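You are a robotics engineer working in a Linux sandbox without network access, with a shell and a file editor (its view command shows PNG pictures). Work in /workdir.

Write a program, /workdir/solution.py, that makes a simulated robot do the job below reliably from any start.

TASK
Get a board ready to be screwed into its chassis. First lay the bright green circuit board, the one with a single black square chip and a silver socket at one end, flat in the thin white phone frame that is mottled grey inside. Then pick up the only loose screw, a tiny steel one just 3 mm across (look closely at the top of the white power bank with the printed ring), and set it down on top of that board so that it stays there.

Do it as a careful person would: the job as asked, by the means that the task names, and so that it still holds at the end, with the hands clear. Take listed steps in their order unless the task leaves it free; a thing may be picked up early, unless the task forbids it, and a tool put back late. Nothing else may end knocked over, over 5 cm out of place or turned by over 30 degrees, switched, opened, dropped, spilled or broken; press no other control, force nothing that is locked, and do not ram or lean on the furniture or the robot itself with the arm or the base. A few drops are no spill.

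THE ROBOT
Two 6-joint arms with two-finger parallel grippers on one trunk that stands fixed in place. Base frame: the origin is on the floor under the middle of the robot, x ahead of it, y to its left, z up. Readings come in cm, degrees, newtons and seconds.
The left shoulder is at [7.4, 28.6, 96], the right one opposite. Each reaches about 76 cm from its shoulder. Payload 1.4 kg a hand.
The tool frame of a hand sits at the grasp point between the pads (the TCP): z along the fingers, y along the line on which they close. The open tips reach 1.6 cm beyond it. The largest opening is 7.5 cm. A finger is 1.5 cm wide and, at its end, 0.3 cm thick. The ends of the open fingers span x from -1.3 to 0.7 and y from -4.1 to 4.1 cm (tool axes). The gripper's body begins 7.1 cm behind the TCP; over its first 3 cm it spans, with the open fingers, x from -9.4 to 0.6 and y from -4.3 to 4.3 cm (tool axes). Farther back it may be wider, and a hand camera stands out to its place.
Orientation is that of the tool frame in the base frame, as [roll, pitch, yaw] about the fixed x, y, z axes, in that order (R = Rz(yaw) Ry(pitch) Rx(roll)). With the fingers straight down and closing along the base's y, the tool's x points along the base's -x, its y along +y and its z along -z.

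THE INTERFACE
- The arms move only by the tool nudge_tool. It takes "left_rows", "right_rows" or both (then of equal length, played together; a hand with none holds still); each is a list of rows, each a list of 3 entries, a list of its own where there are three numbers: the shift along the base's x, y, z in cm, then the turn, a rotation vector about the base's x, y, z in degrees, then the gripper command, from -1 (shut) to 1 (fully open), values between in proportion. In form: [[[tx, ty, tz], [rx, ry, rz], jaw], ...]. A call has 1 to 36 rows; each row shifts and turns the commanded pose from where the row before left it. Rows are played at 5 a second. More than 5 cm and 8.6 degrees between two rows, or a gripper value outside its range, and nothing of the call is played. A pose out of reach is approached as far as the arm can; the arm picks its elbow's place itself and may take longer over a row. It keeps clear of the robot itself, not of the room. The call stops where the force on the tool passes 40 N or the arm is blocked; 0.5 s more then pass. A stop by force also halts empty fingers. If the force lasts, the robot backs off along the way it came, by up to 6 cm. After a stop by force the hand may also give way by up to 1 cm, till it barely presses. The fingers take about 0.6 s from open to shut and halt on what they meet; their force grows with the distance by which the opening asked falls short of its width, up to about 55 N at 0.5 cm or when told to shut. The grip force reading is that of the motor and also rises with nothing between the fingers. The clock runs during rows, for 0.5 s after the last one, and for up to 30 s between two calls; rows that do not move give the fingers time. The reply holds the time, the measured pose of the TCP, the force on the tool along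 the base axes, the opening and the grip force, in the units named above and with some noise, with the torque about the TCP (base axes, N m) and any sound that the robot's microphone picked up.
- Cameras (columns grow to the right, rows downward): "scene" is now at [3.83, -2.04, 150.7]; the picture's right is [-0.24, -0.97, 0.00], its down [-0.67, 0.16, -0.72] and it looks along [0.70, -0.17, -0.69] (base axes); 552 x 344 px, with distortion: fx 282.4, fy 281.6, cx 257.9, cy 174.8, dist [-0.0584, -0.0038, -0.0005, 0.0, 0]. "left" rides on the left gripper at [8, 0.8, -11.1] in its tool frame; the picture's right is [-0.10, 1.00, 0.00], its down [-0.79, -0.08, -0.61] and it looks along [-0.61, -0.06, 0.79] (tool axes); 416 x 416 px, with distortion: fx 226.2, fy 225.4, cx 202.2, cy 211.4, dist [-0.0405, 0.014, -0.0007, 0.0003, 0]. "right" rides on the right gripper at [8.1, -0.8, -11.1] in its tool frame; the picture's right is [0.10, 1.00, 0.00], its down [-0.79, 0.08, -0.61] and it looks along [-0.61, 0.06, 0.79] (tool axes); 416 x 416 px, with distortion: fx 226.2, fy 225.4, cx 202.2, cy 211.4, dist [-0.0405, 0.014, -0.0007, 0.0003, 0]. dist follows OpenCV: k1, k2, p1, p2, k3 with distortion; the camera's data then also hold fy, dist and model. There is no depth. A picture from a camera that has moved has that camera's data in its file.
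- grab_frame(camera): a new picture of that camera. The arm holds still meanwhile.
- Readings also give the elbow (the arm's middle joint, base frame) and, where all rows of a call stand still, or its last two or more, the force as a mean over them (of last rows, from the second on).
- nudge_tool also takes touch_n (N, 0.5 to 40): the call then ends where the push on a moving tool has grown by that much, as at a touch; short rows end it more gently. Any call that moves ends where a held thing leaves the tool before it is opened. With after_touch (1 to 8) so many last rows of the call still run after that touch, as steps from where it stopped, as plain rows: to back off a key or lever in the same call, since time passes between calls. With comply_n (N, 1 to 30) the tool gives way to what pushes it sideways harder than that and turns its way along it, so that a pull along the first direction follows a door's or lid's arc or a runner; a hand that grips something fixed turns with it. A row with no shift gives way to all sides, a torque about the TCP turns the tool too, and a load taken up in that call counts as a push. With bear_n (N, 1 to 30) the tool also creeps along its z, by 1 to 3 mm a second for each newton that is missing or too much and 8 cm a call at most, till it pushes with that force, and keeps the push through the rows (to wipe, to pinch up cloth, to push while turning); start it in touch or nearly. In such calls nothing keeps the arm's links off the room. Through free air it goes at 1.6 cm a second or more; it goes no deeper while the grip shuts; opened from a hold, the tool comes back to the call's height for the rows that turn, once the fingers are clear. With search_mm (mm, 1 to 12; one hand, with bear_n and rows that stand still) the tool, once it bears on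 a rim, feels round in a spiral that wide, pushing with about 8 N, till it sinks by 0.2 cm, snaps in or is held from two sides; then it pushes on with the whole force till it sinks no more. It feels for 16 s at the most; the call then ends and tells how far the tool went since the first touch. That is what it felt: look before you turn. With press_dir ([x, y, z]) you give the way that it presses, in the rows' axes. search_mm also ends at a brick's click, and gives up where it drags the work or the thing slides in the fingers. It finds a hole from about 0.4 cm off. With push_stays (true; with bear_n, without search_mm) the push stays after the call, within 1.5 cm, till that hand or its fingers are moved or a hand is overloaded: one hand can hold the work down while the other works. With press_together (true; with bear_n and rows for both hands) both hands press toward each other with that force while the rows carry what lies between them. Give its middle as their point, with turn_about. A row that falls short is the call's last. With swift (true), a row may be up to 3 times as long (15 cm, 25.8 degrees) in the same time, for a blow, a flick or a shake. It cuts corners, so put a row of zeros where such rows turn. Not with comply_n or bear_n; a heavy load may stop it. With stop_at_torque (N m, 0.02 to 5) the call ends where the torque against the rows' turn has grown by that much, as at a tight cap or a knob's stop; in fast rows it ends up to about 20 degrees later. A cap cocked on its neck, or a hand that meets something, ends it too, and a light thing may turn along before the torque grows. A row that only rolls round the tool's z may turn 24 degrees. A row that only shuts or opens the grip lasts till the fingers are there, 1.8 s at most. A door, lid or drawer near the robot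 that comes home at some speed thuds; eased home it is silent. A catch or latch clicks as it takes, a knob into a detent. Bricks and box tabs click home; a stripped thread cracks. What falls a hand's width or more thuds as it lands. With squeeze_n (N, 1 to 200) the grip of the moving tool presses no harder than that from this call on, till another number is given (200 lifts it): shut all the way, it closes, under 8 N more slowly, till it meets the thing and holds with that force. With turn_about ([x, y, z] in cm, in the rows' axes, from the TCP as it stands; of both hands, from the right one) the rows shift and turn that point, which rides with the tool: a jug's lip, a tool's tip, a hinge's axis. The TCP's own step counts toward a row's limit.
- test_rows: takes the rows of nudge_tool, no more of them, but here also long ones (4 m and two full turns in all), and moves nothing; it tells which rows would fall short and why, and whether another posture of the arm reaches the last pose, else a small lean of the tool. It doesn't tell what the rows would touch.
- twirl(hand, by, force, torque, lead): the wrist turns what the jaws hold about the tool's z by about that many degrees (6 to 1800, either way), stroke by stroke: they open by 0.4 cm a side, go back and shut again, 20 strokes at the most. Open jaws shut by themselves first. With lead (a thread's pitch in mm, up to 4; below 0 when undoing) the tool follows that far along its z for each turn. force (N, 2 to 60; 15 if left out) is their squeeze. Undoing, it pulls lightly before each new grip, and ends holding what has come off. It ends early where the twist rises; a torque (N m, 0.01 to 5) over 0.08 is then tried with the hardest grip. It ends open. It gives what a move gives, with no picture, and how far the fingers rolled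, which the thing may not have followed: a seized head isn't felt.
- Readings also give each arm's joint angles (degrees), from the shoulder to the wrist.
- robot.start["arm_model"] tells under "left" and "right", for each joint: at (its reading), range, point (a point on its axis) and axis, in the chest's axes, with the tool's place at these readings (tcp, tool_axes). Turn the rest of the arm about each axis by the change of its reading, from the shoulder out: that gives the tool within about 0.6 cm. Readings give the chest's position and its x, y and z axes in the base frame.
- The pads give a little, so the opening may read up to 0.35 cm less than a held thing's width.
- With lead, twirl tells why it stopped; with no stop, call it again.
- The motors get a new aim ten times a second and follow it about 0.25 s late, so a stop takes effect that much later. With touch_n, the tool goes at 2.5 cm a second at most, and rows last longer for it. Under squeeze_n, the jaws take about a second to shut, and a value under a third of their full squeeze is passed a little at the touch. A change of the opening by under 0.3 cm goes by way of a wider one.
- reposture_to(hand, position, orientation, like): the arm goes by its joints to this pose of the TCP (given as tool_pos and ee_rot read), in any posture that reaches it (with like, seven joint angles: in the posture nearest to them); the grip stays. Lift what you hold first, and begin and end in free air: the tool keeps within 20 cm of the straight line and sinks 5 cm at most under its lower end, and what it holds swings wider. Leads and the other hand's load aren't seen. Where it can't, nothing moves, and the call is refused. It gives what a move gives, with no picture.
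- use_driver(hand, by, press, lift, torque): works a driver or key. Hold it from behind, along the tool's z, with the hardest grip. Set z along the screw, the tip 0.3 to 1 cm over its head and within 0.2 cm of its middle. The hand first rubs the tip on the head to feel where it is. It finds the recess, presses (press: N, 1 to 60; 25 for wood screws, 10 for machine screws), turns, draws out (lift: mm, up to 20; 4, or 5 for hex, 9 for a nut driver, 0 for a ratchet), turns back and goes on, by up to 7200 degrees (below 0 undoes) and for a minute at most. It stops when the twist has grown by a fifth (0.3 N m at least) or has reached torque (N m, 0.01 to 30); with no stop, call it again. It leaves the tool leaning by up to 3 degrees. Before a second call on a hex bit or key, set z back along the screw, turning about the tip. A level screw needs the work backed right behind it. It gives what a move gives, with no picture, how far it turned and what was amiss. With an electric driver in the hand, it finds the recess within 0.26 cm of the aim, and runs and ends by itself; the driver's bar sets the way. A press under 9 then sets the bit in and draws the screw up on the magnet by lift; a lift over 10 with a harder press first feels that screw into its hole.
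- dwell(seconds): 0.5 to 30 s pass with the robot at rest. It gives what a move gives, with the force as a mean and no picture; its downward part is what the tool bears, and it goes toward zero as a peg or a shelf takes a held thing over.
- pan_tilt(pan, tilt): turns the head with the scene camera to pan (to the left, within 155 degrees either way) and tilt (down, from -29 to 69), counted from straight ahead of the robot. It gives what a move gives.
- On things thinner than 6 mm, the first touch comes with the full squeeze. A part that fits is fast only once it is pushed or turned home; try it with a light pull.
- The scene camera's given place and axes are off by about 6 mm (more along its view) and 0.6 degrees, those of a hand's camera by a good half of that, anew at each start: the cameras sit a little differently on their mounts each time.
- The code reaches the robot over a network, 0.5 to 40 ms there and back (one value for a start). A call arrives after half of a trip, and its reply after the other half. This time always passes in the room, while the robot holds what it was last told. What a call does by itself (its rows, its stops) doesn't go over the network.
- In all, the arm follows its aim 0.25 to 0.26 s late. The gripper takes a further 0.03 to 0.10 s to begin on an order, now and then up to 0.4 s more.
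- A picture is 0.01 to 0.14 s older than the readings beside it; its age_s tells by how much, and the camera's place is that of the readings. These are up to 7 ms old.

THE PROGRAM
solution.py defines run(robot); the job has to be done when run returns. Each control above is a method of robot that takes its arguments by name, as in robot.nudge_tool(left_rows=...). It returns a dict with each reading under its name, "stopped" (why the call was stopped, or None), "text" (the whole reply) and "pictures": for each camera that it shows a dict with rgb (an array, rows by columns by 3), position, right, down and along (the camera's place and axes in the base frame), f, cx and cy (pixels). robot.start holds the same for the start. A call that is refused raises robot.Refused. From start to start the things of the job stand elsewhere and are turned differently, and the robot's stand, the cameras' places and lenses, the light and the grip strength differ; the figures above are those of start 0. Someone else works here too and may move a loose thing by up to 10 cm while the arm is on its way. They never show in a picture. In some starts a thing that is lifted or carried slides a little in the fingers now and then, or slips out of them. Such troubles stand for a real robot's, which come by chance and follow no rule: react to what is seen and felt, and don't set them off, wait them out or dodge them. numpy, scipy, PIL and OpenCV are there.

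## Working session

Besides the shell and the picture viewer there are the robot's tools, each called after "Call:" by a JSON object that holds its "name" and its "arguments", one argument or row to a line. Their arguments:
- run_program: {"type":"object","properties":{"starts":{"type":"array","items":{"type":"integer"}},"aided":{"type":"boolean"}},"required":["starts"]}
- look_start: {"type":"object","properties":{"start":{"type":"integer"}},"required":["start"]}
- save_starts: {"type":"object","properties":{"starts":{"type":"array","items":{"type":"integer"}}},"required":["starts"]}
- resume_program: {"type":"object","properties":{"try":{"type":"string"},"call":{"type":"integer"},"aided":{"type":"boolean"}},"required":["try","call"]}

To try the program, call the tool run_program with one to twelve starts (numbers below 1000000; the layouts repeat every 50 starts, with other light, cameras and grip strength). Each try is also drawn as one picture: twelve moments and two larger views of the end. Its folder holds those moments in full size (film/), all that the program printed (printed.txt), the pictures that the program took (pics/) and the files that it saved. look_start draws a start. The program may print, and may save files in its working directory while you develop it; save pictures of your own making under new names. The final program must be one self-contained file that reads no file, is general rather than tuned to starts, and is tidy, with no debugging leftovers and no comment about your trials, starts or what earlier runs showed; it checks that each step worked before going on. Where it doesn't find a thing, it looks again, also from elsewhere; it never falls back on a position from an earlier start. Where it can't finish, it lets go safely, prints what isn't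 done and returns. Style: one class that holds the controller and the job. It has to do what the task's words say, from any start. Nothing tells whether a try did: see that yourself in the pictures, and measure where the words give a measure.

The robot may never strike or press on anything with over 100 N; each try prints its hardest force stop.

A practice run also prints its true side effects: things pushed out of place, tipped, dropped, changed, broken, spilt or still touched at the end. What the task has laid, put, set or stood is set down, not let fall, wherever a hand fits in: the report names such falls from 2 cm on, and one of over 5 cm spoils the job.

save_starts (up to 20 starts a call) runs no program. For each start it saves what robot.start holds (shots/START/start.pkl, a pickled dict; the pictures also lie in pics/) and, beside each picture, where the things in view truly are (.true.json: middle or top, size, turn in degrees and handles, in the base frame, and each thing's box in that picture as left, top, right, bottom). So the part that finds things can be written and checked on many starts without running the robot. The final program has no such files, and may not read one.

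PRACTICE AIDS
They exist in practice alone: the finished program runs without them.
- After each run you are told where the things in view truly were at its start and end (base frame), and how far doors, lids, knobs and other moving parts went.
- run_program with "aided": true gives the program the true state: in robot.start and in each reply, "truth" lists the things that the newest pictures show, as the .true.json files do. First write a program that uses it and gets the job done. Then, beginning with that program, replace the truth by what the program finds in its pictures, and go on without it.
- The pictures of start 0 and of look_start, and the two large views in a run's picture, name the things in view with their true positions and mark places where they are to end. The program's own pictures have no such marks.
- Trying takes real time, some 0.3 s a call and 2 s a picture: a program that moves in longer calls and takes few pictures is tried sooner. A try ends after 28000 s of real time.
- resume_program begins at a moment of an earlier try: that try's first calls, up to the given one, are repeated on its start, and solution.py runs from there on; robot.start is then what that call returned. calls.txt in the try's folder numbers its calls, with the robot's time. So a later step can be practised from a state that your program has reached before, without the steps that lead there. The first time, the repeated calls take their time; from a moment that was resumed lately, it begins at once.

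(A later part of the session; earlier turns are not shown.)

```bash
cd /workdir; cp -r src src_old9; wc -l src/*.py; cat build.sh; cat src/a_head.py src/b_kin.py
```

```text
  138 src/a_head.py
  285 src/b_kin.py
  194 src/c_vis.py
  100 src/d_find.py
   77 src/dev.py
  151 src/e_board.py
  308 src/f_screw.py
   42 src/g_job.py
    4 src/z_run.py
 1299 total
#!/bin/bash
cd /workdir; cat src/[a-g]_*.py "$@" > solution.py; python3 -m py_compile solution.py
"""Lay the green board in the phone frame, then set the loose screw down on the board.

Lengths are in cm and angles in degrees. A pose is a 4 x 4 matrix in the base frame, and the
pose of a hand is taken midway between the ends of its fingers. The arms' readings are off by
some degrees, so every close look at a thing that lies flat also tells how the hand truly stands.
"""
import itertools
from contextlib import suppress
from types import SimpleNamespace

import cv2
import numpy as np
from scipy.ndimage import map_coordinates, median_filter
from scipy.optimize import least_squares
from scipy.spatial.transform import Rotation

HANDS = ("left", "right")
JOINTS = [0, 1, 3, 4, 5, 6]
BENCH_HEIGHT = 76.0
TIP_BEYOND_TCP = 1.6
WIDEST_OPENING = 7.5
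TIP_CORNERS = np.array([[0.6, 0, 0], [-0.46, 0, 0]])
POISE_HEIGHT = 1.2
CREEP = 0.6
CARRY_HEIGHT = 79.6
STEEPEST_LEAN = 47
SHANK_LEAN = 14
CELL = 0.05

BOARD = SimpleNamespace(name="board", length=9.0, width=6.0, height=0.16, corner=0.4)
SOCKET = SimpleNamespace(length=1.35, width=1.0, height=0.45, corner=0, foot=(3.8, 0, 0.16))
CHIP = (-2.6, 0, 0.25)
FRAME = SimpleNamespace(name="frame", length=14.9, width=7.3, height=0.6, corner=1.4)
BANK = SimpleNamespace(name="power bank", length=19.0, width=8.0, height=1.8, corner=1.4)
# The bank's outline doesn't tell its ends apart, so its button is given room at both.
BUTTON = SimpleNamespace(length=2.6, width=2.6, height=1.0, corner=1.3, feet=[(-8.1, -2.5, 1.8), (8.1, 2.5, 1.8)])
# The fingers let go of the screw by a hair only: on opening wider they would drag the board along.
SCREW = SimpleNamespace(name="screw", width=0.3, height=0.3, squeeze=8, opening=3.0, parting=0.7)
# Spots on the board for the screw, each with a cost; the plain field before the socket is best.
SCREW_SPOTS = {(2, 0): 0, (2.1, 1.2): 1, (2.1, -1.2): 1, (0, 0): 2, (-0.3, 1.4): 3, (-0.3, -1.4): 3, (-2.6, 0): 5}

# Outline of a finger as its own hand's camera sees it; y counts from the finger's pad.
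FINGER = np.array([
    [-3.41, 0.0, -4.19], [-2.24, 0.0, -2.30], [-1.13, 0.0, -0.80], [-0.46, 0.0, -0.15],
    [0.64, 0.0, -0.16], [0.5, 0.35, 0.0], [0.5, 0.53, -1.02], [0.5, 0.82, -2.64],
    [0.5, 1.64, -4.62], [0.5, 2.36, -6.35]])


def pose(position=(0, 0, 0), turn=(0, 0, 0)):
    """The pose with this position and rotation vector."""
    matrix = np.eye(4)
    matrix[:3, :3] = cv2.Rodrigues(np.radians(np.asarray(turn, float)))[0]
    matrix[:3, 3] = position
    return matrix


def turn_of(matrix):
    return Rotation.from_matrix(matrix[:3, :3]).as_rotvec(degrees=True)


def yaw_of(matrix):
    return np.degrees(np.arctan2(matrix[1, 0], matrix[0, 0]))


def wrap(angle, period=360):
    return (angle + period / 2) % period - period / 2


def inverse(matrix):
    return np.linalg.inv(matrix)


def apply(matrix, points):
    return np.asarray(points, float) @ matrix[:3, :3].T + matrix[:3, 3]


def about(point, turn):
    """The motion that turns everything about this point."""
    return pose(point, turn) @ pose(-np.asarray(point, float))


def raised(matrix, height):
    return pose((0, 0, height)) @ matrix


def hand_pose(point, yaw=0.0, lean=0.0):
    """Fingers down on the point with the camera facing along yaw; lean swings the wrist back."""
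    return pose(point, (0, 0, yaw)) @ pose(turn=(0, 180 - lean, 0))


def resting_pose(point, yaw, lean):
    """Like hand_pose, but resting at the point's height, with the part of the pads that comes lowest around it."""
    hand = hand_pose(point, yaw, lean) @ pose((-lean / 93, 0, 0))
    return raised(hand, point[2] - apply(hand, TIP_CORNERS)[:, 2].min())


def distance_outside(thing, place, points):
    """How far points lie outside a thing's outline, seen from above; negative inside it."""
    beyond = np.abs(apply(inverse(place), points)[..., :2]) - [thing.length / 2, thing.width / 2] + thing.corner
    return np.linalg.norm(beyond.clip(0), axis=-1) + beyond.max(-1).clip(max=0) - thing.corner


def blur(image, sigma):
    return cv2.GaussianBlur(image.astype(np.float32), (0, 0), sigma / CELL)


def grow(image, radius):
    disc = cv2.getStructuringElement(cv2.MORPH_ELLIPSE, (2 * round(radius / CELL) + 1,) * 2)
    return cv2.dilate(image.astype(np.float32), disc).astype(image.dtype)


def around(image, radius):
    """The highest value on a circle round each cell."""
    cells = round(radius / CELL)
    circle = cv2.circle(np.zeros((2 * cells + 3,) * 2, np.uint8), (cells + 1, cells + 1), cells, 1, 2)
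    return cv2.dilate(image.astype(np.float32), circle)


def other_hand(hand):
    return HANDS[1 - HANDS.index(hand)]


def require(condition, trouble):
    if not condition:
        raise RuntimeError(trouble)


class Job:
    def __init__(self, robot):
        self.robot = robot
        self.state = robot.start
        self.arms = {hand: self.describe_arm(hand) for hand in HANDS}
        self.places, self.doubted_places = {}, []
        self.board_view = self.bare_view = None
        self.screw, self.support, self.misses = None, None, []
        self.vain_searches = self.vain_grips = 0
        self.poor_grips, self.troubles = [], []

    # ------------------------------------------------------------------ kinematics

    def describe_arm(self, hand):
        start = self.robot.start
        model = start["arm_model"][hand]
        chest = np.array(start["chest position"])
        axes = np.array(model["axis"])[JOINTS]
        tool = pose(chest + model["tcp"], turn_of(np.array(model["tool_axes"]).T))
        return SimpleNamespace(
            at=np.array(model["at"])[JOINTS], range=np.array(model["range"])[JOINTS],
            points=np.array(model["point"])[JOINTS] + chest,
            axes=axes / np.linalg.norm(axes, axis=1, keepdims=True),
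            tip=tool @ pose((0, 0, TIP_BEYOND_TCP)), aim=self.reading(hand), jaw=1.0,
            mount=inverse(self.reading(hand)) @ self.camera_pose(start["pictures"][hand]),
            mount_shift=np.zeros(3), errors=[], load=None, taken_at=None, touched_at=0.0)

    def reading(self, hand):
        turn = Rotation.from_euler("xyz", self.state[hand + "_ee_rot"], degrees=True)
        tool = pose(self.state[hand + "_tool_pos"], turn.as_rotvec(degrees=True))
        return tool @ pose((0, 0, TIP_BEYOND_TCP))

    def error_near(self, hand, point):
        """The tilt and the height that the hand's readings lack there, going by the looks taken nearest."""
        samples = [(1e-9, np.zeros(4))] + [(1 / (np.linalg.norm(place - point) ** 4 + 50), error)
                                           for place, error in self.arms[hand].errors]
        return sum(weight * error for weight, error in samples) / sum(weight for weight, _ in samples)

    def as_true(self, hand, read):
        error = self.error_near(hand, read[:3, 3])
        return raised(about(read[:3, 3], error[:3]) @ read, error[3])

    def as_read(self, hand, true):
        error = self.error_near(hand, true[:3, 3])
        return raised(about(true[:3, 3], -error[:3]) @ true, -error[3])

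    def where(self, hand):
        return self.as_true(hand, self.reading(hand))

    def forward(self, hand, angles):
        """The hand's pose at these joint angles, and its Jacobian."""
        arm = self.arms[hand]
        chain, axes, points = np.eye(4), [], []
        for axis, point, change in zip(arm.axes, arm.points, angles - arm.at):
            axes.append(chain[:3, :3] @ axis)
            points.append(apply(chain, point))
            chain = chain @ about(point, axis * change)
        tip = chain @ arm.tip
        return tip, np.vstack([np.cross(axes, tip[:3, 3] - np.array(points)).T, np.array(axes).T])

    def solve(self, hand, target, margin=1.0):
        """Joint angles for a pose that keep a margin from the stops and from a straight elbow."""
        arm = self.arms[hand]
        low, high = arm.range[:, 0] + margin, arm.range[:, 1] - margin
        low[2] = 18 + 3 * margin
        offset = target[:2, 3] - arm.points[0, :2]
        bearing = np.degrees(np.arctan2(offset[1], offset[0]))
        roll = wrap(np.degrees(np.arctan2(-target[0, 1], target[1, 1])) - bearing)
        angles = np.array([bearing * arm.axes[0, 2], 45, 75, 50, 90, -roll * arm.axes[0, 2]])
        weight = np.array([1, 1, 1, 20, 20, 20.0])
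        previous = np.inf
        for step in range(40):
            angles = np.clip(angles, low, high)
            tip, jacobian = self.forward(hand, angles)
            error = weight * np.r_[target[:3, 3] - tip[:3, 3], np.radians(turn_of(target @ inverse(tip)))]
            size = np.linalg.norm(error)
            if size < 0.01:
                return angles
            if step > 5 and size > 0.95 * previous:
                break
            previous, jacobian = size, jacobian * weight[:, None]
            change = np.degrees(np.linalg.solve(jacobian.T @ jacobian + 0.3 * np.eye(6), jacobian.T @ error))
            angles = angles + change * min(1, 30 / np.abs(change).max())
        return None

    def reaches(self, hand, target, margin=4.0):
        return self.solve(hand, self.as_read(hand, target), margin) is not None

    def bearing(self, hand, point):
        offset = point - self.arms[hand].points[0]
        return np.degrees(np.arctan2(offset[1], offset[0]))

    def stretch(self, hand, point):
        return np.linalg.norm((point - self.arms[hand].points[0])[:2])

    def nearer_hand(self, point):
        return min(HANDS, key=lambda hand: self.stretch(hand, point))

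    def swung(self, hand, start, height):
        """The pose after a turn of the shoulder alone that lifts the hand by this height."""
        angles = self.solve(hand, start, 0)
        twist = self.forward(hand, self.joint_angles(hand) if angles is None else angles)[1][:, 1]
        twist = twist * height / twist[2]
        return pose(twist[:3]) @ about(start[:3, 3], np.degrees(twist[3:])) @ start

    def above(self, hand, target, height):
        """A pose this far over the target; close to it, one that keeps the elbow as it will be down there."""
        if height > 3 and self.reaches(hand, raised(target, height)):
            return raised(target, height)
        return self.as_true(hand, self.swung(hand, self.as_read(hand, target), height))

    # ------------------------------------------------------------------ motion

    def play(self, hand, path, speed=15.0, rest=1, **options):
        """Lead the hand's aim through these poses (as read), at most at this speed in cm/s."""
        arm = self.arms[hand]
        rows = []
        for target in path:
            shift = (target - arm.aim) @ [0, 0, -TIP_BEYOND_TCP, 1]
            turn = turn_of(target @ inverse(arm.aim))
            count = int(np.ceil(max(5 * np.linalg.norm(shift) / speed, np.linalg.norm(turn) / 8, 1e-6)))
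            rows += [[(shift[:3] / count).tolist(), (turn / count).tolist(), arm.jaw]] * count
            arm.aim = target
        rows += [[[0, 0, 0], [0, 0, 0], arm.jaw]] * rest
        told = ""
        for first in range(0, len(rows), 36):
            self.state = self.robot.nudge_tool(**{hand + "_rows": rows[first:first + 36]}, **options)
            told += self.state["text"]
            if self.state["stopped"]:
                break
        if "left the tool" in told:
            arm.load = None
        if self.state["stopped"] or "now the measured" in told:
            arm.aim = self.reading(hand)
        elif "out of reach" in told:
            self.reset_aim(hand)
        require(not self.state["stopped"], f"the {hand} hand stopped: {self.state['stopped']}")

    def reset_aim(self, hand):
        """After a move that fell short, make the hand aim where it is."""
        here = self.reading(hand)
        self.state = self.robot.reposture_to(hand=hand, position=self.state[hand + "_tool_pos"],
                                             orientation=self.state[hand + "_ee_rot"],
                                             like=self.state[hand + "_joint angles"])
        self.arms[hand].aim = here

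    def set_jaw(self, hand, opening, **options):
        self.arms[hand].jaw = 2 * opening / WIDEST_OPENING - 1
        self.play(hand, [], rest=3, **options)

    def joint_angles(self, hand):
        return np.array(self.state[hand + "_joint angles"])[JOINTS]

    def travel(self, hand, target):
        """Go to a pose in free air by way of the joints, not under the straight line, nor over it with a load."""
        arm = self.arms[hand]
        goal = self.as_read(hand, target)
        end = self.solve(hand, goal)
        require(end is not None, f"the {hand} hand can't reach its goal")
        begin, height = self.joint_angles(hand), arm.aim[2, 3]
        count = int(np.abs(end - begin).max() / 5) + 1
        path = []
        for share in np.arange(1, count) / count:
            waypoint = self.forward(hand, begin + share * (end - begin))[0]
            lack = height + share * (goal[2, 3] - height) - waypoint[2, 3]
            path.append(raised(waypoint, lack if arm.load else max(0, lack)))
        self.play(hand, path + [goal], speed=9 if arm.load else 18, rest=3)
        require(np.linalg.norm((goal - self.reading(hand))[:3, 3]) < 3.5, f"the {hand} hand fell short of its goal")

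    def approach(self, hand, target, heights, sight):
        """Come down over a target by stages; at each, sight() tells anew where it is, till it stays put."""
        heights = list(heights)
        for _ in range(len(heights) + 5):
            expected = self.as_read(hand, target)
            self.travel(hand, self.above(hand, target, heights[0]))
            target = sight()
            if np.linalg.norm((self.as_read(hand, target) - expected)[:3, 3]) < 0.3 * heights[0]:
                heights.pop(0)
            if not heights:
                return target
        require(False, f"the {hand} hand's target doesn't stay put")

    def is_over(self, hand, target, tolerance):
        """Whether the hand is within tolerance of a target, along and across its fingers."""
        miss = (self.where(hand) - target)[:2, 3]
        across = target[:2, 1] / np.linalg.norm(target[:2, 1])
        return abs(miss @ [across[1], -across[0]]) < tolerance[0] and abs(miss @ across) < tolerance[1]

    def land(self, hand, target, tolerance, depth, sight=None):
        """Bring the hand down on a surface, again till it rests on the target, which sight() may put right."""
        drift = np.zeros(3)
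        for _ in range(6):
            aim = pose(-drift) @ self.as_read(hand, target)
            self.poise(hand, aim, max(min(tolerance) / 2, 0.1))
            self.touch_down(hand, aim[2, 3] - depth)
            target = sight() if sight else target
            if self.is_over(hand, target, tolerance):
                return target
            drift += 0.7 * ((self.reading(hand) - aim)[:3, 3] * [1, 1, 0] - drift)
            self.lift(hand, POISE_HEIGHT)
        require(False, f"the {hand} hand doesn't come down where it should")

    def poise(self, hand, goal, tolerance):
        """Settle a shoulder's turn above the goal; a fading wiggle frees the joints from their friction."""
        aim = self.swung(hand, goal, POISE_HEIGHT)
        for _ in range(4):
            angles = self.solve(hand, aim, 0)
            require(angles is not None, f"the {hand} hand can't reach down there")
            wiggle = [angles + np.array([0.5, 0, -1.1, 0.7, 0.6, 0.7]) * (-1) ** k * (1 - k / 8) for k in range(8)]
            self.play(hand, [aim] * 3 + [self.forward(hand, each)[0] for each in wiggle] + [aim], speed=6)
            here = self.reading(hand)
            landing = self.swung(hand, here, goal[2, 3] - here[2, 3])
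            shift, turn = (goal - landing)[:3, 3], turn_of(goal @ inverse(landing))
            if np.linalg.norm(shift) < tolerance and np.linalg.norm(turn) < 5 * tolerance:
                return
            aim = pose(0.7 * shift) @ about(aim[:3, 3], 0.7 * turn) @ aim

    def touch_down(self, hand, floor):
        """Lower the hand by the shoulder till it reads this height or trails its aim more than it does in free air."""
        arm = self.arms[hand]
        step, least_lag = POISE_HEIGHT, np.inf
        for _ in range(20):
            self.play(hand, [self.swung(hand, arm.aim, -step)], speed=2.5)
            here = self.reading(hand)
            arm.touched_at = here[2, 3]
            if here[2, 3] < floor:
                return
            lag, per_degree = here[2, 3] - arm.aim[2, 3], np.radians(self.stretch(hand, here[:3, 3]))
            least_lag = min(lag, least_lag)
            if lag > max(1.5 * per_degree, least_lag + 0.5):
                self.play(hand, [self.swung(hand, here, -max(0.6 * per_degree, least_lag - 0.1))])
                self.stay_down(hand)
                return
            step = np.clip(here[2, 3] - floor, 0.2, 0.35)
        require(False, f"the {hand} hand found no surface under it")

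    def stay_down(self, hand):
        """Bring the hand back on the surface if it has come off it since the touch."""
        arm = self.arms[hand]
        for _ in range(4):
            if self.reading(hand)[2, 3] > arm.touched_at + 0.2:
                self.play(hand, [self.swung(hand, arm.aim, -0.25)], speed=2.5)

    def lift(self, hand, height):
        self.play(hand, [self.swung(hand, self.reading(hand), height + 0.7)], speed=4)

    def rise(self, hand, height=CARRY_HEIGHT):
        lack = height - self.where(hand)[2, 3]
        if lack > 0.5:
            self.lift(hand, lack)

    def narrow(self, hand):
        """Bring the fingers to a gap from which they shut gently on a thin thing; from others they pinch it hard."""
        for wider in (1.16, 1.14, 1.17, 1.15, 1.18, 1.16):
            self.set_jaw(hand, wider)
            self.set_jaw(hand, 0.74)
            if 0.68 < self.opening(hand) < 0.81:
                return

    def grasp(self, hand, thing):
        """Shut the fingers on the thing between them; fingers that rise meanwhile, or meet, have slid over it."""
        arm, height = self.arms[hand], self.reading(hand)[2, 3]
        with suppress(RuntimeError):
            self.set_jaw(hand, 0, squeeze_n=thing.squeeze)
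        arm.load, arm.taken_at = thing, self.where(hand)
        slid_over = thing is SCREW and (self.reading(hand)[2, 3] > height + 0.09 or self.opening(hand) < 0.025)
        if self.state["stopped"] or slid_over or not self.holds(hand):
            self.release(hand)
            require(False, f"the fingers missed the {thing.name}")

    def opening(self, hand):
        return self.state[hand + "_opening"]

    def holds(self, hand):
        """Whether the load is still there, allowing for how far it sinks into the pads."""
        load = self.arms[hand].load
        if load is None or self.state[hand + "_finger_force"] < 1.5:
            return False
        return 0.93 * load.width - 0.38 < self.opening(hand) < load.width + 0.4

    def release(self, hand):
        arm = self.arms[hand]
        self.set_jaw(hand, arm.load.parting)
        arm.load = None
        self.lift(hand, 3)

    def park(self, hand):
        require(not self.holds(hand), f"the {hand} hand still holds something")
        if self.arms[hand].jaw < 1:
            self.rise(hand)
            self.set_jaw(hand, WIDEST_OPENING)
        target = hand_pose((27, 40 if hand == "left" else -42, 93))
        if np.linalg.norm((target - self.where(hand))[:3, 3]) > 4:
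            self.rise(hand, BENCH_HEIGHT + 7)
            self.travel(hand, target)
```

```bash
cd /workdir; cat src/e_board.py
```

```text
    # ------------------------------------------------------------------ the board

    def socket_ahead(self, view, board):
        """The board's pose, turned so that its x axis points from the black chip to the socket."""
        patch = np.array(CHIP) + list(itertools.product(np.linspace(-0.5, 0.5, 5), np.linspace(-0.5, 0.5, 5), [0]))
        return min([board, board @ pose(turn=(0, 0, 180))],
                   key=lambda end: np.median(self.sample(view.rgb[..., 1], self.project(view, apply(end, patch)))))

    def board_grips(self):
        """The ways to hold the board, by its long edges or by its socket, with the hand's pose in its axes."""
        def grip(hand, width, cost):
            cost += 0.3 * lean + 0.12 * max(0, lean - 30) ** 2
            return SimpleNamespace(name=BOARD.name, squeeze=15, pose=hand, width=width, parting=width + 1.4, cost=cost)

        for lean, yaw in itertools.product(range(6, 43, 6), (0, 180)):
            yield grip(resting_pose(SOCKET.foot, yaw + 90, lean), SOCKET.length, 0)
            yield grip(resting_pose(SOCKET.foot, yaw, lean), SOCKET.width, 12)
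            for along in (0, -3):
                hand = pose(turn=(0, 0, yaw)) @ resting_pose((along, 0, 0), 0, lean)
                tips = apply(self.places[BOARD.name] @ hand, [[0, -3.9, 0], [0, 3.9, 0]])
                if all(distance_outside(other, self.places[other.name], tips).min() > 1 for other in (FRAME, BANK)):
                    yield grip(hand, BOARD.width, abs(along))

    def seat(self, flip, along, roll=0, pitch=0):
        """The board's pose in the frame; if tilted, it stands on one edge there, ready to be laid down."""
        flat = self.places[FRAME.name] @ pose((0, 0, FRAME.height), (0, 0, flip)) @ pose((along, 0, 0))
        edge = (np.sign(pitch) * BOARD.length / 2, -np.sign(roll) * BOARD.width / 2, 0)
        return flat @ about(edge, (roll, pitch, 0))

    def strain(self, hand, target, margin):
        """How awkward a pose is: more so with a stretched elbow, infinitely when out of reach."""
        angles = self.solve(hand, self.as_read(hand, target), margin)
        if angles is None or -target[2, 2] < np.cos(np.radians(STEEPEST_LEAN)):
            return np.inf
        return 0.5 * max(0, 50 - angles[2])

    def easiest_seat(self, hand, grip, margin, worst=np.inf):
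        """The cost and the terms of the flattest, most central seat that the hand reaches with this grip."""
        tilts = {(roll, 0) for roll in range(-24, 25, 4)} | {(0, pitch) for pitch in range(-12, 13, 4)}
        options = sorted((abs(roll) + 1.3 * abs(pitch) + 3 * abs(along), flip, along, roll, pitch)
                         for flip in (0, 180) for along in (0, -1.2, 1.2) for roll, pitch in tilts)
        best = None
        for cost, *terms in options:
            if cost < worst:
                cost += self.strain(hand, self.seat(*terms) @ grip, margin)
                if cost < worst:
                    worst, best = cost, terms
        return worst, best

    def plan_board(self, hands):
        """Choose the hand and the grip that both pick the board up and lay it in the frame."""
        best, plan = 80, None
        for grip, hand in itertools.product(sorted(self.board_grips(), key=lambda grip: grip.cost), hands):
            if grip.cost < best:
                cost = grip.cost + self.strain(hand, self.places[BOARD.name] @ grip.pose, 4)
                rest, terms = self.easiest_seat(hand, grip.pose, 5, best - cost)
                if terms:
                    best, plan = cost + rest, (hand, grip)
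        require(plan, "no grip both picks the board up and reaches the frame")
        return plan

    def sight_board(self, view):
        """The loose board's pose; where it touches the frame, it need not lie level."""
        board = self.places[BOARD.name]
        points = list(itertools.product(np.linspace(-4.5, 4.5, 7), np.linspace(-3, 3, 5), [0]))
        if distance_outside(FRAME, self.places[FRAME.name], apply(board, points)).min() > 0.8:
            return self.spot(view, BOARD)
        fit = self.best_fit(view, BOARD, board, (6.0, 0.5))
        require(fit, f"the {view.name} hand's camera doesn't find the board at the frame")
        self.places[BOARD.name] = fit.pose
        return fit.pose

    def pick_board(self, hand, grip):
        """Close in on the board by sight till the fingers straddle the right spot, and lift it."""
        def sight():
            return self.sight_board(self.look(hand)) @ grip.pose

        self.set_jaw(hand, min(grip.width + 2.2, WIDEST_OPENING))
        target = self.approach(hand, self.places[BOARD.name] @ grip.pose, (7, 3), sight)
        self.land(hand, target, (0.7 if grip.width == BOARD.width else 0.35, 0.6), 0.5, sight)
        self.grasp(hand, grip)
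        self.rise(hand)

    def held_board(self, view, grip):
        """The grip, put right for any slide that the camera sees; a droop evens out as the board is set down."""
        fit = self.best_fit(view, BOARD, view.hand @ inverse(grip), (6.0, 0.4), 0)
        require(self.holds(view.name), "the board is no longer in the hand")
        seen = inverse(fit.pose) @ view.hand if fit else grip
        if seen[2, 3] < grip[2, 3] - 0.15:
            return grip
        return pose((seen - grip)[:3, 3]) @ about(grip[:3, 3], (0, 0, yaw_of(seen @ inverse(grip)))) @ grip

    def seating_pose(self, hand, grip):
        """The hand's pose that seats the board, and the pose in which the board then lies."""
        terms = self.easiest_seat(hand, grip, 3)[1]
        require(terms, "the frame is out of reach with this grip")
        return self.seat(*terms) @ grip, self.seat(*terms[:2])

    def sight_seat(self, hand, grip):
        """Look at the frame from where the hand will hold the board, which then hides it."""
        def sight():
            self.spot(self.look(hand), FRAME)
            return self.seating_pose(hand, grip)[0]

        self.approach(hand, self.seating_pose(hand, grip)[0], (7, 3), sight)
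        self.lift(hand, 4)

    def confirm_frame(self, view):
        """Make sure that the frame is still under the board, unless it has turned up there after such a doubt."""
        place = self.places[FRAME.name]
        fit = self.best_fit(view, FRAME, place, (1.5, 0.5), 0)
        witnesses = self.doubted_places + ([fit.pose] if fit else [])
        if all(np.linalg.norm((witness - place)[:2, 3]) > 2 for witness in witnesses):
            self.doubted_places.append(place)
            require(False, "the frame is no longer where it was")

    def place_board(self, hand, grip):
        """Carry the board over the frame, see how it sits in the fingers, set it down and let go."""
        self.travel(hand, self.above(hand, self.seating_pose(hand, grip)[0], 2.5))
        view = self.look(hand)
        self.confirm_frame(view)
        target, self.places[BOARD.name] = self.seating_pose(hand, self.held_board(view, grip))
        self.land(hand, target, (0.3, 0.3), 0.05)
        self.release(hand)

    def board_is_seated(self):
        """Whether the board lies flat on the frame's floor and within its outline."""
        centre = self.places[BOARD.name][:3, 3]
        if distance_outside(FRAME, self.places[FRAME.name], centre) > 0.5:
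            return False
        view = self.inspect(self.bare_view.name if self.bare_view else self.nearer_hand(centre), FRAME)
        board, eye = self.sight_board(view), view.camera[:3, 3]
        ray = board[:3, 3] - eye
        board[:3, 3] = eye + ray * (BENCH_HEIGHT + FRAME.height - eye[2]) / ray[2]
        self.board_view, view.board = view, board
        overhang = distance_outside(FRAME, self.places[FRAME.name], apply(board, self.rim_of(BOARD))).max()
        allowed = 0.5 if self.bare_view or len(self.troubles) > 3 else 0.15
        return overhang < allowed and board[2, 2] > np.cos(np.radians(4))

    def lay_board(self):
        self.survey()
        if not self.board_is_seated():
            hand = self.plan_board(HANDS)[0]
            self.inspect(hand, FRAME)
            grip = self.plan_board([hand])[1]
            self.sight_seat(hand, grip.pose)
            self.pick_board(hand, grip)
            self.place_board(hand, grip.pose)
            require(self.board_is_seated(), "the board doesn't lie flat within the frame")
```

```bash
cd /workdir; cat src/f_screw.py; cat src/g_job.py src/z_run.py
```

```text
    # ------------------------------------------------------------------ seeing the screw

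    def chart(self, view, place, length, width):
        """A picture redrawn as seen from straight above, on a level patch around a pose."""
        x, y = np.meshgrid(np.arange(-length / 2, length / 2, CELL), np.arange(-width / 2, width / 2, CELL))
        points = apply(place, np.stack([x, y, 0 * x], -1))
        pixels = self.project(view, points).astype(np.float32)
        rgb = cv2.remap(view.rgb, pixels, None, cv2.INTER_CUBIC).clip(0)
        red, green, blue = np.log(rgb + 20).transpose(2, 0, 1)
        return SimpleNamespace(points=points, rgb=rgb, red=red, green=green, blue=blue,
                               known=self.sample(view.free, pixels) > 0.99)

    @staticmethod
    def marks(image, known, fine=0.09, coarse=0.4):
        """What stands out from its surroundings at about the screw's size."""
        sharp, soft = (blur(image * known, sigma) / (blur(known, sigma) + 1e-6) for sigma in (fine, coarse))
        return (sharp - soft) * known

    @staticmethod
    def middle_of_peak(points, score):
        near = np.linalg.norm(points - points[np.unravel_index(score.argmax(), score.shape)], axis=-1) < 0.5
        return np.average(points[near], axis=0, weights=(score[near] - 0.4 * score.max()).clip(0))

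    def specks_on_bank(self, view):
        """How like the screw each spot is: darker than the case but warmer than its print, or a flaw in the display."""
        bank = self.places[BANK.name]
        chart = self.chart(view, raised(bank, BANK.height + SCREW.height / 2), BANK.length + 1, BANK.width + 1)
        known = chart.known & (distance_outside(BANK, bank, chart.points) < 0)
        for button in apply(bank, BUTTON.feet):
            known &= np.linalg.norm(chart.points - button, axis=-1) > 0.65
        require(known.mean() > 0.1, "the power bank is out of view")
        shade = blur(chart.green * known, 0.1)
        black = known & (blur(chart.green, 0.15) < np.median(shade[known]) - 1.3)
        dim = chart.green * known < grow(shade, 0.75) - 0.45
        white = ~grow(~known | black | (blur(dim, 0.4) > 0.35), 0.25)
        warm, dark = self.marks(chart.red - chart.blue, white), -self.marks(chart.green, white)
        score = warm - dark * (warm * dark).sum() / (dark * dark).sum()
        score = score / (1.48 * np.median(np.abs(score[white]))) * np.clip(dark / 0.15, 0, 1)
        score = score - 0.6 * around(score, 0.75).clip(0)
        level = np.where(grow(~known, 0.3), 1, chart.rgb.mean(-1) / np.median(chart.rgb[white]))
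        flaw = np.abs(blur(level - median_filter(level, (round(0.85 / CELL), 1)), 0.08))
        strip = cv2.erode(black.astype(np.uint8), np.ones((round(1.5 / CELL), round(0.4 / CELL))))
        display = (cv2.dilate(strip, np.ones((round(2.1 / CELL), round(1.6 / CELL)))) > 0) & ~grow(~known, 0.65)
        return chart.points, np.where(display, 70 * flaw, score)

    def specks_on_bench(self, view, centre, radius):
        """How like the screw each spot is: greyer than the plain brown wood all round it."""
        chart = self.chart(view, pose((*centre[:2], BENCH_HEIGHT + SCREW.height / 4)), 2 * radius, 2 * radius)
        clear, rays = ~grow(~chart.known, 0.5), view.camera[:3, 3] - chart.points
        for thing, share in itertools.product((BANK, FRAME), (0, 0.5, 1)):
            crossings = chart.points + rays * share * thing.height / rays[..., 2:]
            clear &= distance_outside(thing, self.places[thing.name], crossings) > 0.25
        require(clear.mean() > 0.1, "the bench is out of view")
        warm, grey = blur(chart.red - chart.blue, 0.15), blur(chart.blue - 0.8 * chart.red, 0.1)
        foreign = (np.abs(warm / np.median(warm[clear]) - 1) > 0.5) & clear
        plain = clear & (around(foreign, 0.75) == 0) & (blur(foreign, 1.0) < 0.1)
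        plain &= np.abs(chart.points - centre)[..., :2].max(-1) < radius - 0.7
        return chart.points, 110 * (grey - np.minimum(around(grey, 0.35), around(grey, 0.6))) * plain

    def specks_on_board(self):
        """How like the screw each spot of the board is: greyer than before, above all where the screw was last."""
        images, known = [], True
        for view in (self.bare_view, self.board_view):
            chart = self.chart(view, raised(view.board, BOARD.height), BOARD.length, BOARD.width)
            known &= chart.known & (distance_outside(BOARD, view.board, chart.points) < -0.25)
            images.append(chart.blue - 0.8 * chart.green)
        before, after = (self.marks(image, known, 0.11, 0.6) for image in images)
        warp = np.eye(2, 3, dtype=np.float32)
        with suppress(cv2.error):
            warp = cv2.findTransformECC(after, before, warp, cv2.MOTION_AFFINE)[1]
        before = cv2.warpAffine(before, warp, before.shape[::-1], flags=cv2.INTER_LINEAR | cv2.WARP_INVERSE_MAP)
        weight = 90 + 45 * np.exp(-np.linalg.norm((chart.points - self.screw)[..., :2], axis=-1) ** 2 / 4)
        return chart.points, weight * (after - 1.3 * grow(before, 0.1).clip(0)) * ~grow(~known, 0.1)

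    def orient(self, view, *things):
        """Correct a view by those of these things that it shows well enough."""
        for thing in things:
            with suppress(RuntimeError):
                self.spot(view, thing, radius=0)
        return view

    def search_bank(self, along):
        bank = self.places[BANK.name]
        hand, facing = self.nearer_hand(bank[:3, 3]), wrap(yaw_of(bank) - 90, 180)
        self.inspect(hand, BANK, facing, 18)
        ahead = apply(pose(self.places[BANK.name][:3, 3], (0, 0, facing)), (5, along, BANK.height + 3))
        self.travel(hand, resting_pose(ahead, facing + 2 * along, 34))
        return BANK, *self.specks_on_bank(self.orient(self.look(hand), BANK))

    def search_board(self, _):
        require(self.board_is_seated(), "the board has left its seat")
        return BOARD, *self.specks_on_board()

    def search_bench(self, point):
        hand = self.nearer_hand(point)
        self.park(other_hand(hand))
        facing = self.bearing(hand, point) + (0, 45, -45)[self.vain_searches % 3]
        self.travel(hand, self.viewpoint(hand, point, facing))
        return None, *self.specks_on_bench(self.orient(self.look(hand), BANK, FRAME), point, 10)

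    def find_screw(self):
        """Search outward from where the screw was last, till a speck leaves no doubt; else take the likeliest."""
        def gap(thing, point):
            return distance_outside(thing, self.places[thing.name], point)

        last = self.screw if self.bare_view else self.places[BANK.name][:3, 3]
        searches = [(gap(BANK, last) + abs(along) / 10, self.search_bank, along) for along in (0, -5, 5)]
        if self.bare_view:
            searches.append((gap(FRAME, last), self.search_board, None))
        for step in itertools.product(range(-33, 34, 11), repeat=2):
            point = np.r_[last[:2] + step, BENCH_HEIGHT]
            if min(np.hypot(*step), gap(BANK, point) + 5, gap(FRAME, point) + 5) < 16:
                searches.append((np.hypot(*step) + 1, self.search_bench, point))
        best, found = 6 if self.vain_searches == 0 else 5, None
        for _, search, where in sorted(searches, key=lambda entry: entry[0]):
            with suppress(RuntimeError):
                support, points, score = search(where)
                for miss in self.misses:
                    score = score * np.where(np.linalg.norm((points - miss)[..., :2], axis=-1) < 0.7, 0.8, 1)
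                if score.max() > best:
                    best, found = score.max(), (self.middle_of_peak(points, score), support)
            if best > 9:
                break
        self.vain_searches += found is None
        require(found, "the screw is nowhere to be seen")
        point, self.support = found
        self.screw = np.r_[point[:2], BENCH_HEIGHT + (self.support.height if self.support else 0)]

    def sight_screw(self, view, touching):
        """Find the screw again close to its last place.

        Fingers that touch the surface tell its true height. The screw's last place holds where their shadow hides
        it, or where it is faint and a second search has led here.
        """
        if self.support:
            points, score = self.specks_on_bank(self.orient(view, BANK))
        else:
            points, score = self.specks_on_bench(self.orient(view, BANK, FRAME), self.screw, 5)
        distance = np.linalg.norm((points - self.screw)[..., :2], axis=-1)
        score = score * (0.5 + 0.5 * np.exp(-distance ** 2 / 0.8)) * (distance < (1.5 if touching else 3.5))
        require(touching or score.max() > 4 or len(self.misses) > 1, "the screw is no longer where it was")
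        if score.max() > (6 if touching else 3):
            self.screw = np.r_[self.middle_of_peak(points, score)[:2], self.screw[2]]
        ray = (view.camera[:3, 3] - self.screw) * [1, 1, 0] / (view.camera[2, 3] - self.screw[2])
        return self.screw + touching * ray * (apply(view.hand, TIP_CORNERS)[:, 2].min() - self.screw[2])

    # ------------------------------------------------------------------ moving the screw

    def crowding(self, hand, target, opening):
        """How far fingers with this opening intrude on the things around their tips on their way down."""
        edges = apply(target, [(x - slope * rise, side * (opening / 2 + 0.45), -rise)
                               for x, slope in ((-0.5, 0.75), (0.7, 0))
                               for side in np.linspace(-1, 1, 7) for rise in np.arange(0, 3.1, 0.5)])
        way_up = apply(pose(turn=(0, 0, self.bearing(hand, target[:3, 3]))), (0.5, 0, 1))
        edges = np.concatenate([edges + height * way_up for height in (0, 1.4)])
        obstacles = [(thing, self.places[thing.name]) for thing in (BANK, FRAME)
                     if distance_outside(thing, self.places[thing.name], target[:3, 3]) > 0]
        obstacles += [(BUTTON, self.places[BANK.name] @ pose(foot)) for foot in BUTTON.feet]
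        obstacles += [(SOCKET, self.places[BOARD.name] @ pose(SOCKET.foot))]
        gap = min(np.maximum(distance_outside(thing, place, edges), edges[:, 2] - place[2, 3] - thing.height).min()
                  for thing, place in obstacles)
        return max(0, 0.4 - gap)

    def stance(self, hand, point, opening, least_lean=8):
        """The easiest way for the fingertips to rest around a point, and its cost."""
        best = SimpleNamespace(cost=np.inf, lean=np.inf)
        if not self.reaches(hand, resting_pose(point, self.bearing(hand, point), STEEPEST_LEAN), 3):
            return best
        for cost, turn, lean in sorted((0.3 * lean + abs(turn) / 10, turn, lean) for turn in range(-90, 91, 15)
                                       for lean in range(least_lean, STEEPEST_LEAN, 2)):
            yaw = self.bearing(hand, point) + turn
            target = resting_pose(point, yaw, lean)
            cost += 40 * self.crowding(hand, target, opening)
            if cost < best.cost:
                cost += self.strain(hand, target, 3)
                if cost < best.cost:
                    best = SimpleNamespace(cost=cost, yaw=yaw, lean=lean)
        return best

    def relay_spot(self):
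        """A free spot on the bench beyond the bank's end, in the bank's axes, that both hands reach with ease."""
        def awkwardness(spot):
            point = apply(self.places[BANK.name], spot)
            gap = min(distance_outside(thing, self.places[thing.name], point) for thing in (BANK, FRAME))
            return max(self.stretch(hand, point) for hand in HANDS) + 10 * max(0, 4 - gap)

        return min(itertools.product(range(-22, 23, 2), range(-6, 7, 2), [0]), key=awkwardness)

    def plan_screw(self):
        """The hand that takes the screw and where it puts it: on the board, or on the bench for the other hand.

        Fingers that lean far tend to flick the screw away, so a hand that would have to lets the other bring it.
        On the white bank the screw doesn't show from every side, so the hand that has found it there takes it.
        """
        leans = {hand: self.stance(hand, self.screw, SCREW.opening).lean for hand in HANDS}
        if self.support is BANK:
            leans[other_hand(self.nearer_hand(self.places[BANK.name][:3, 3]))] = np.inf
        plans = []
        for hand, (spot, cost) in itertools.product(HANDS, SCREW_SPOTS.items()):
            put = self.stance(hand, apply(self.places[BOARD.name], (*spot, BOARD.height)), SCREW.parting)
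            plans.append((cost + put.cost + 12 * (leans[hand] > 20), hand, (*spot, BOARD.height), put.lean))
        cost, hand, spot, lean = min(plans)
        require(cost < np.inf, "the board is out of reach")
        if leans[hand] > max(20, leans[other_hand(hand)] + 8):
            return other_hand(hand), BANK, self.relay_spot(), 0
        return hand, BOARD, spot, lean

    def pick_screw(self, hand, least_lean):
        """Close in by sight till the fingertips rest close on either side of the screw, and grip it.

        After some vain grips in a row, the hand aims a little short of the screw and beyond it by turns.
        """
        def sight(touching=False):
            point = self.sight_screw(self.look(hand), touching)
            return resting_pose(apply(pose(point, (0, 0, stance.yaw)), (depth, 0, 0)), stance.yaw, stance.lean)

        depth = (0, 0, -0.1, 0.1)[self.vain_grips % 4]
        self.park(other_hand(hand))
        if self.support:
            self.inspect(hand, self.support)
        stance = self.stance(hand, self.screw, SCREW.opening, least_lean)
        require(stance.cost < np.inf, "the screw is out of reach")
        self.misses.append(self.screw)
        self.set_jaw(hand, SCREW.opening)
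        target = self.approach(hand, resting_pose(self.screw, stance.yaw, stance.lean), (3,), sight)
        require(self.crowding(hand, target, SCREW.opening) < 0.85, "the fingers have no room around the screw")
        creep = pose(apply(pose(turn=(0, 0, stance.yaw)), (0.1, 0, 0)))
        for _ in range(5):
            short = inverse(creep)
            target = creep @ self.land(hand, short @ target, (0.18, 0.2), 1.6, lambda: short @ sight(True))
            landed = self.where(hand)
            self.narrow(hand)
            self.stay_down(hand)
            if self.is_over(hand, target, (0.16, 0.25)):
                self.vain_grips += 1
                self.grasp(hand, SCREW)
                if self.holds_shank(hand):
                    self.vain_grips = 0
                self.misses.pop()
                return stance.lean
            creep = pose((self.where(hand) - landed + creep)[:3, 3] * [0.5, 0.5, 0])
            self.set_jaw(hand, SCREW.opening)
            self.lift(hand, POISE_HEIGHT)
        require(False, "the fingers keep creeping away from the screw")

    def holds_shank(self, hand):
        """Whether the fingers hold the screw by its shank, as they can only while it stands on its head."""
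        return self.opening(hand) < SCREW.width / 2

    def put_screw(self, hand, thing, spot, least_lean):
        """Carry the screw low over the bench, set the fingertips down on a spot in a thing's axes and let go.

        The fingertips creep outward as they come to bear, so they aim a little short.
        """
        def target():
            ahead = pose(apply(self.places[thing.name], spot), (0, 0, stance.yaw))
            return resting_pose(apply(ahead, (-CREEP, 0, 0)), stance.yaw, stance.lean)

        def sight():
            with suppress(RuntimeError):
                self.spot(self.look(hand), landmark, radius)
            require(self.holds(hand), "the screw has slipped from the fingers")
            return target()

        landmark, radius = (FRAME, 13) if thing is BOARD else (thing, 0)
        stance = self.stance(hand, apply(self.places[thing.name], spot), SCREW.parting, least_lean)
        require(stance.cost < np.inf, "the place for the screw is out of reach")
        try:
            self.rise(hand)
            self.land(hand, self.approach(hand, target(), (CARRY_HEIGHT - target()[2, 3],), sight), (1.0, 1.0), 1.6)
        except RuntimeError:
            if not self.holds(hand):
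                self.screw, self.support = self.where(hand)[:3, 3], landmark
            raise
        self.screw, self.support = self.where(hand)[:3, 3], landmark
        self.release(hand)

    def stand_screw_up(self):
        """Turn a screw that lies on its side onto its head by leaning the hand, one way and the other by turns."""
        self.find_screw()
        hand = self.nearer_hand(self.screw)
        before, after = (STEEPEST_LEAN - 3, 0) if sum(self.poor_grips) % 2 else (0, STEEPEST_LEAN - 1)
        self.pick_screw(hand, before)
        self.put_screw(hand, BANK, self.relay_spot(), after)

    def move_screw(self):
        """Carry the screw on once the grip is good; two poor grips in a row tell that it lies on its side."""
        hand, thing, spot, lean = self.plan_screw()
        if thing is BOARD and hand != self.board_view.name:
            self.inspect(hand, FRAME)
        self.bare_view = self.bare_view or self.board_view
        lean = self.pick_screw(hand, max(SHANK_LEAN, lean - 24))
        self.poor_grips.append(not self.holds_shank(hand))
        if self.poor_grips[-1] and sum(self.poor_grips) + len(self.troubles) < 16:
            self.release(hand)
            if sum(self.poor_grips[-2:]) == 2:
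                self.stand_screw_up()
        else:
            self.put_screw(hand, thing, spot, lean - 4)

    def set_screw(self):
        for _ in range(14):
            self.find_screw()
            if self.support is BOARD:
                return
            self.move_screw()
        require(False, "the screw keeps ending up elsewhere")

    # ------------------------------------------------------------------ the job

    def let_go(self):
        """Put whatever a hand still holds back where it was taken from, and lift the hands off the work."""
        for hand, arm in self.arms.items():
            self.rise(hand)
            if self.holds(hand):
                self.travel(hand, self.above(hand, arm.taken_at, 3))
                self.land(hand, arm.taken_at, (1.5, 1.5), 0.1)
                self.release(hand)
            arm.load = None

    def withdraw(self):
        self.let_go()
        for hand in HANDS:
            self.park(hand)

    def attempt(self, steps, tries):
        """Carry out steps in order, starting afresh whenever a check fails; tells how many are done."""
        for _ in range(tries):
            done = 0
            try:
                self.let_go()
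                for step in steps:
                    step()
                    done += 1
                break
            except (RuntimeError, self.robot.Refused) as trouble:
                print(f"Trouble: {trouble}.")
                self.troubles.append(str(trouble))
                if self.troubles.count(str(trouble)) > 8:
                    break
        return done

    def run(self):
        for hand in HANDS:
            self.calibrate_mount(hand, self.robot.start["pictures"][hand])
        done = self.attempt([self.lay_board, self.set_screw], 25)
        for part in ("the board isn't laid in the frame", "the screw isn't set on the board")[done:]:
            print(f"Not done: {part}.")
        self.attempt([self.withdraw], 3)


def run(robot):
    Job(robot).run()
```

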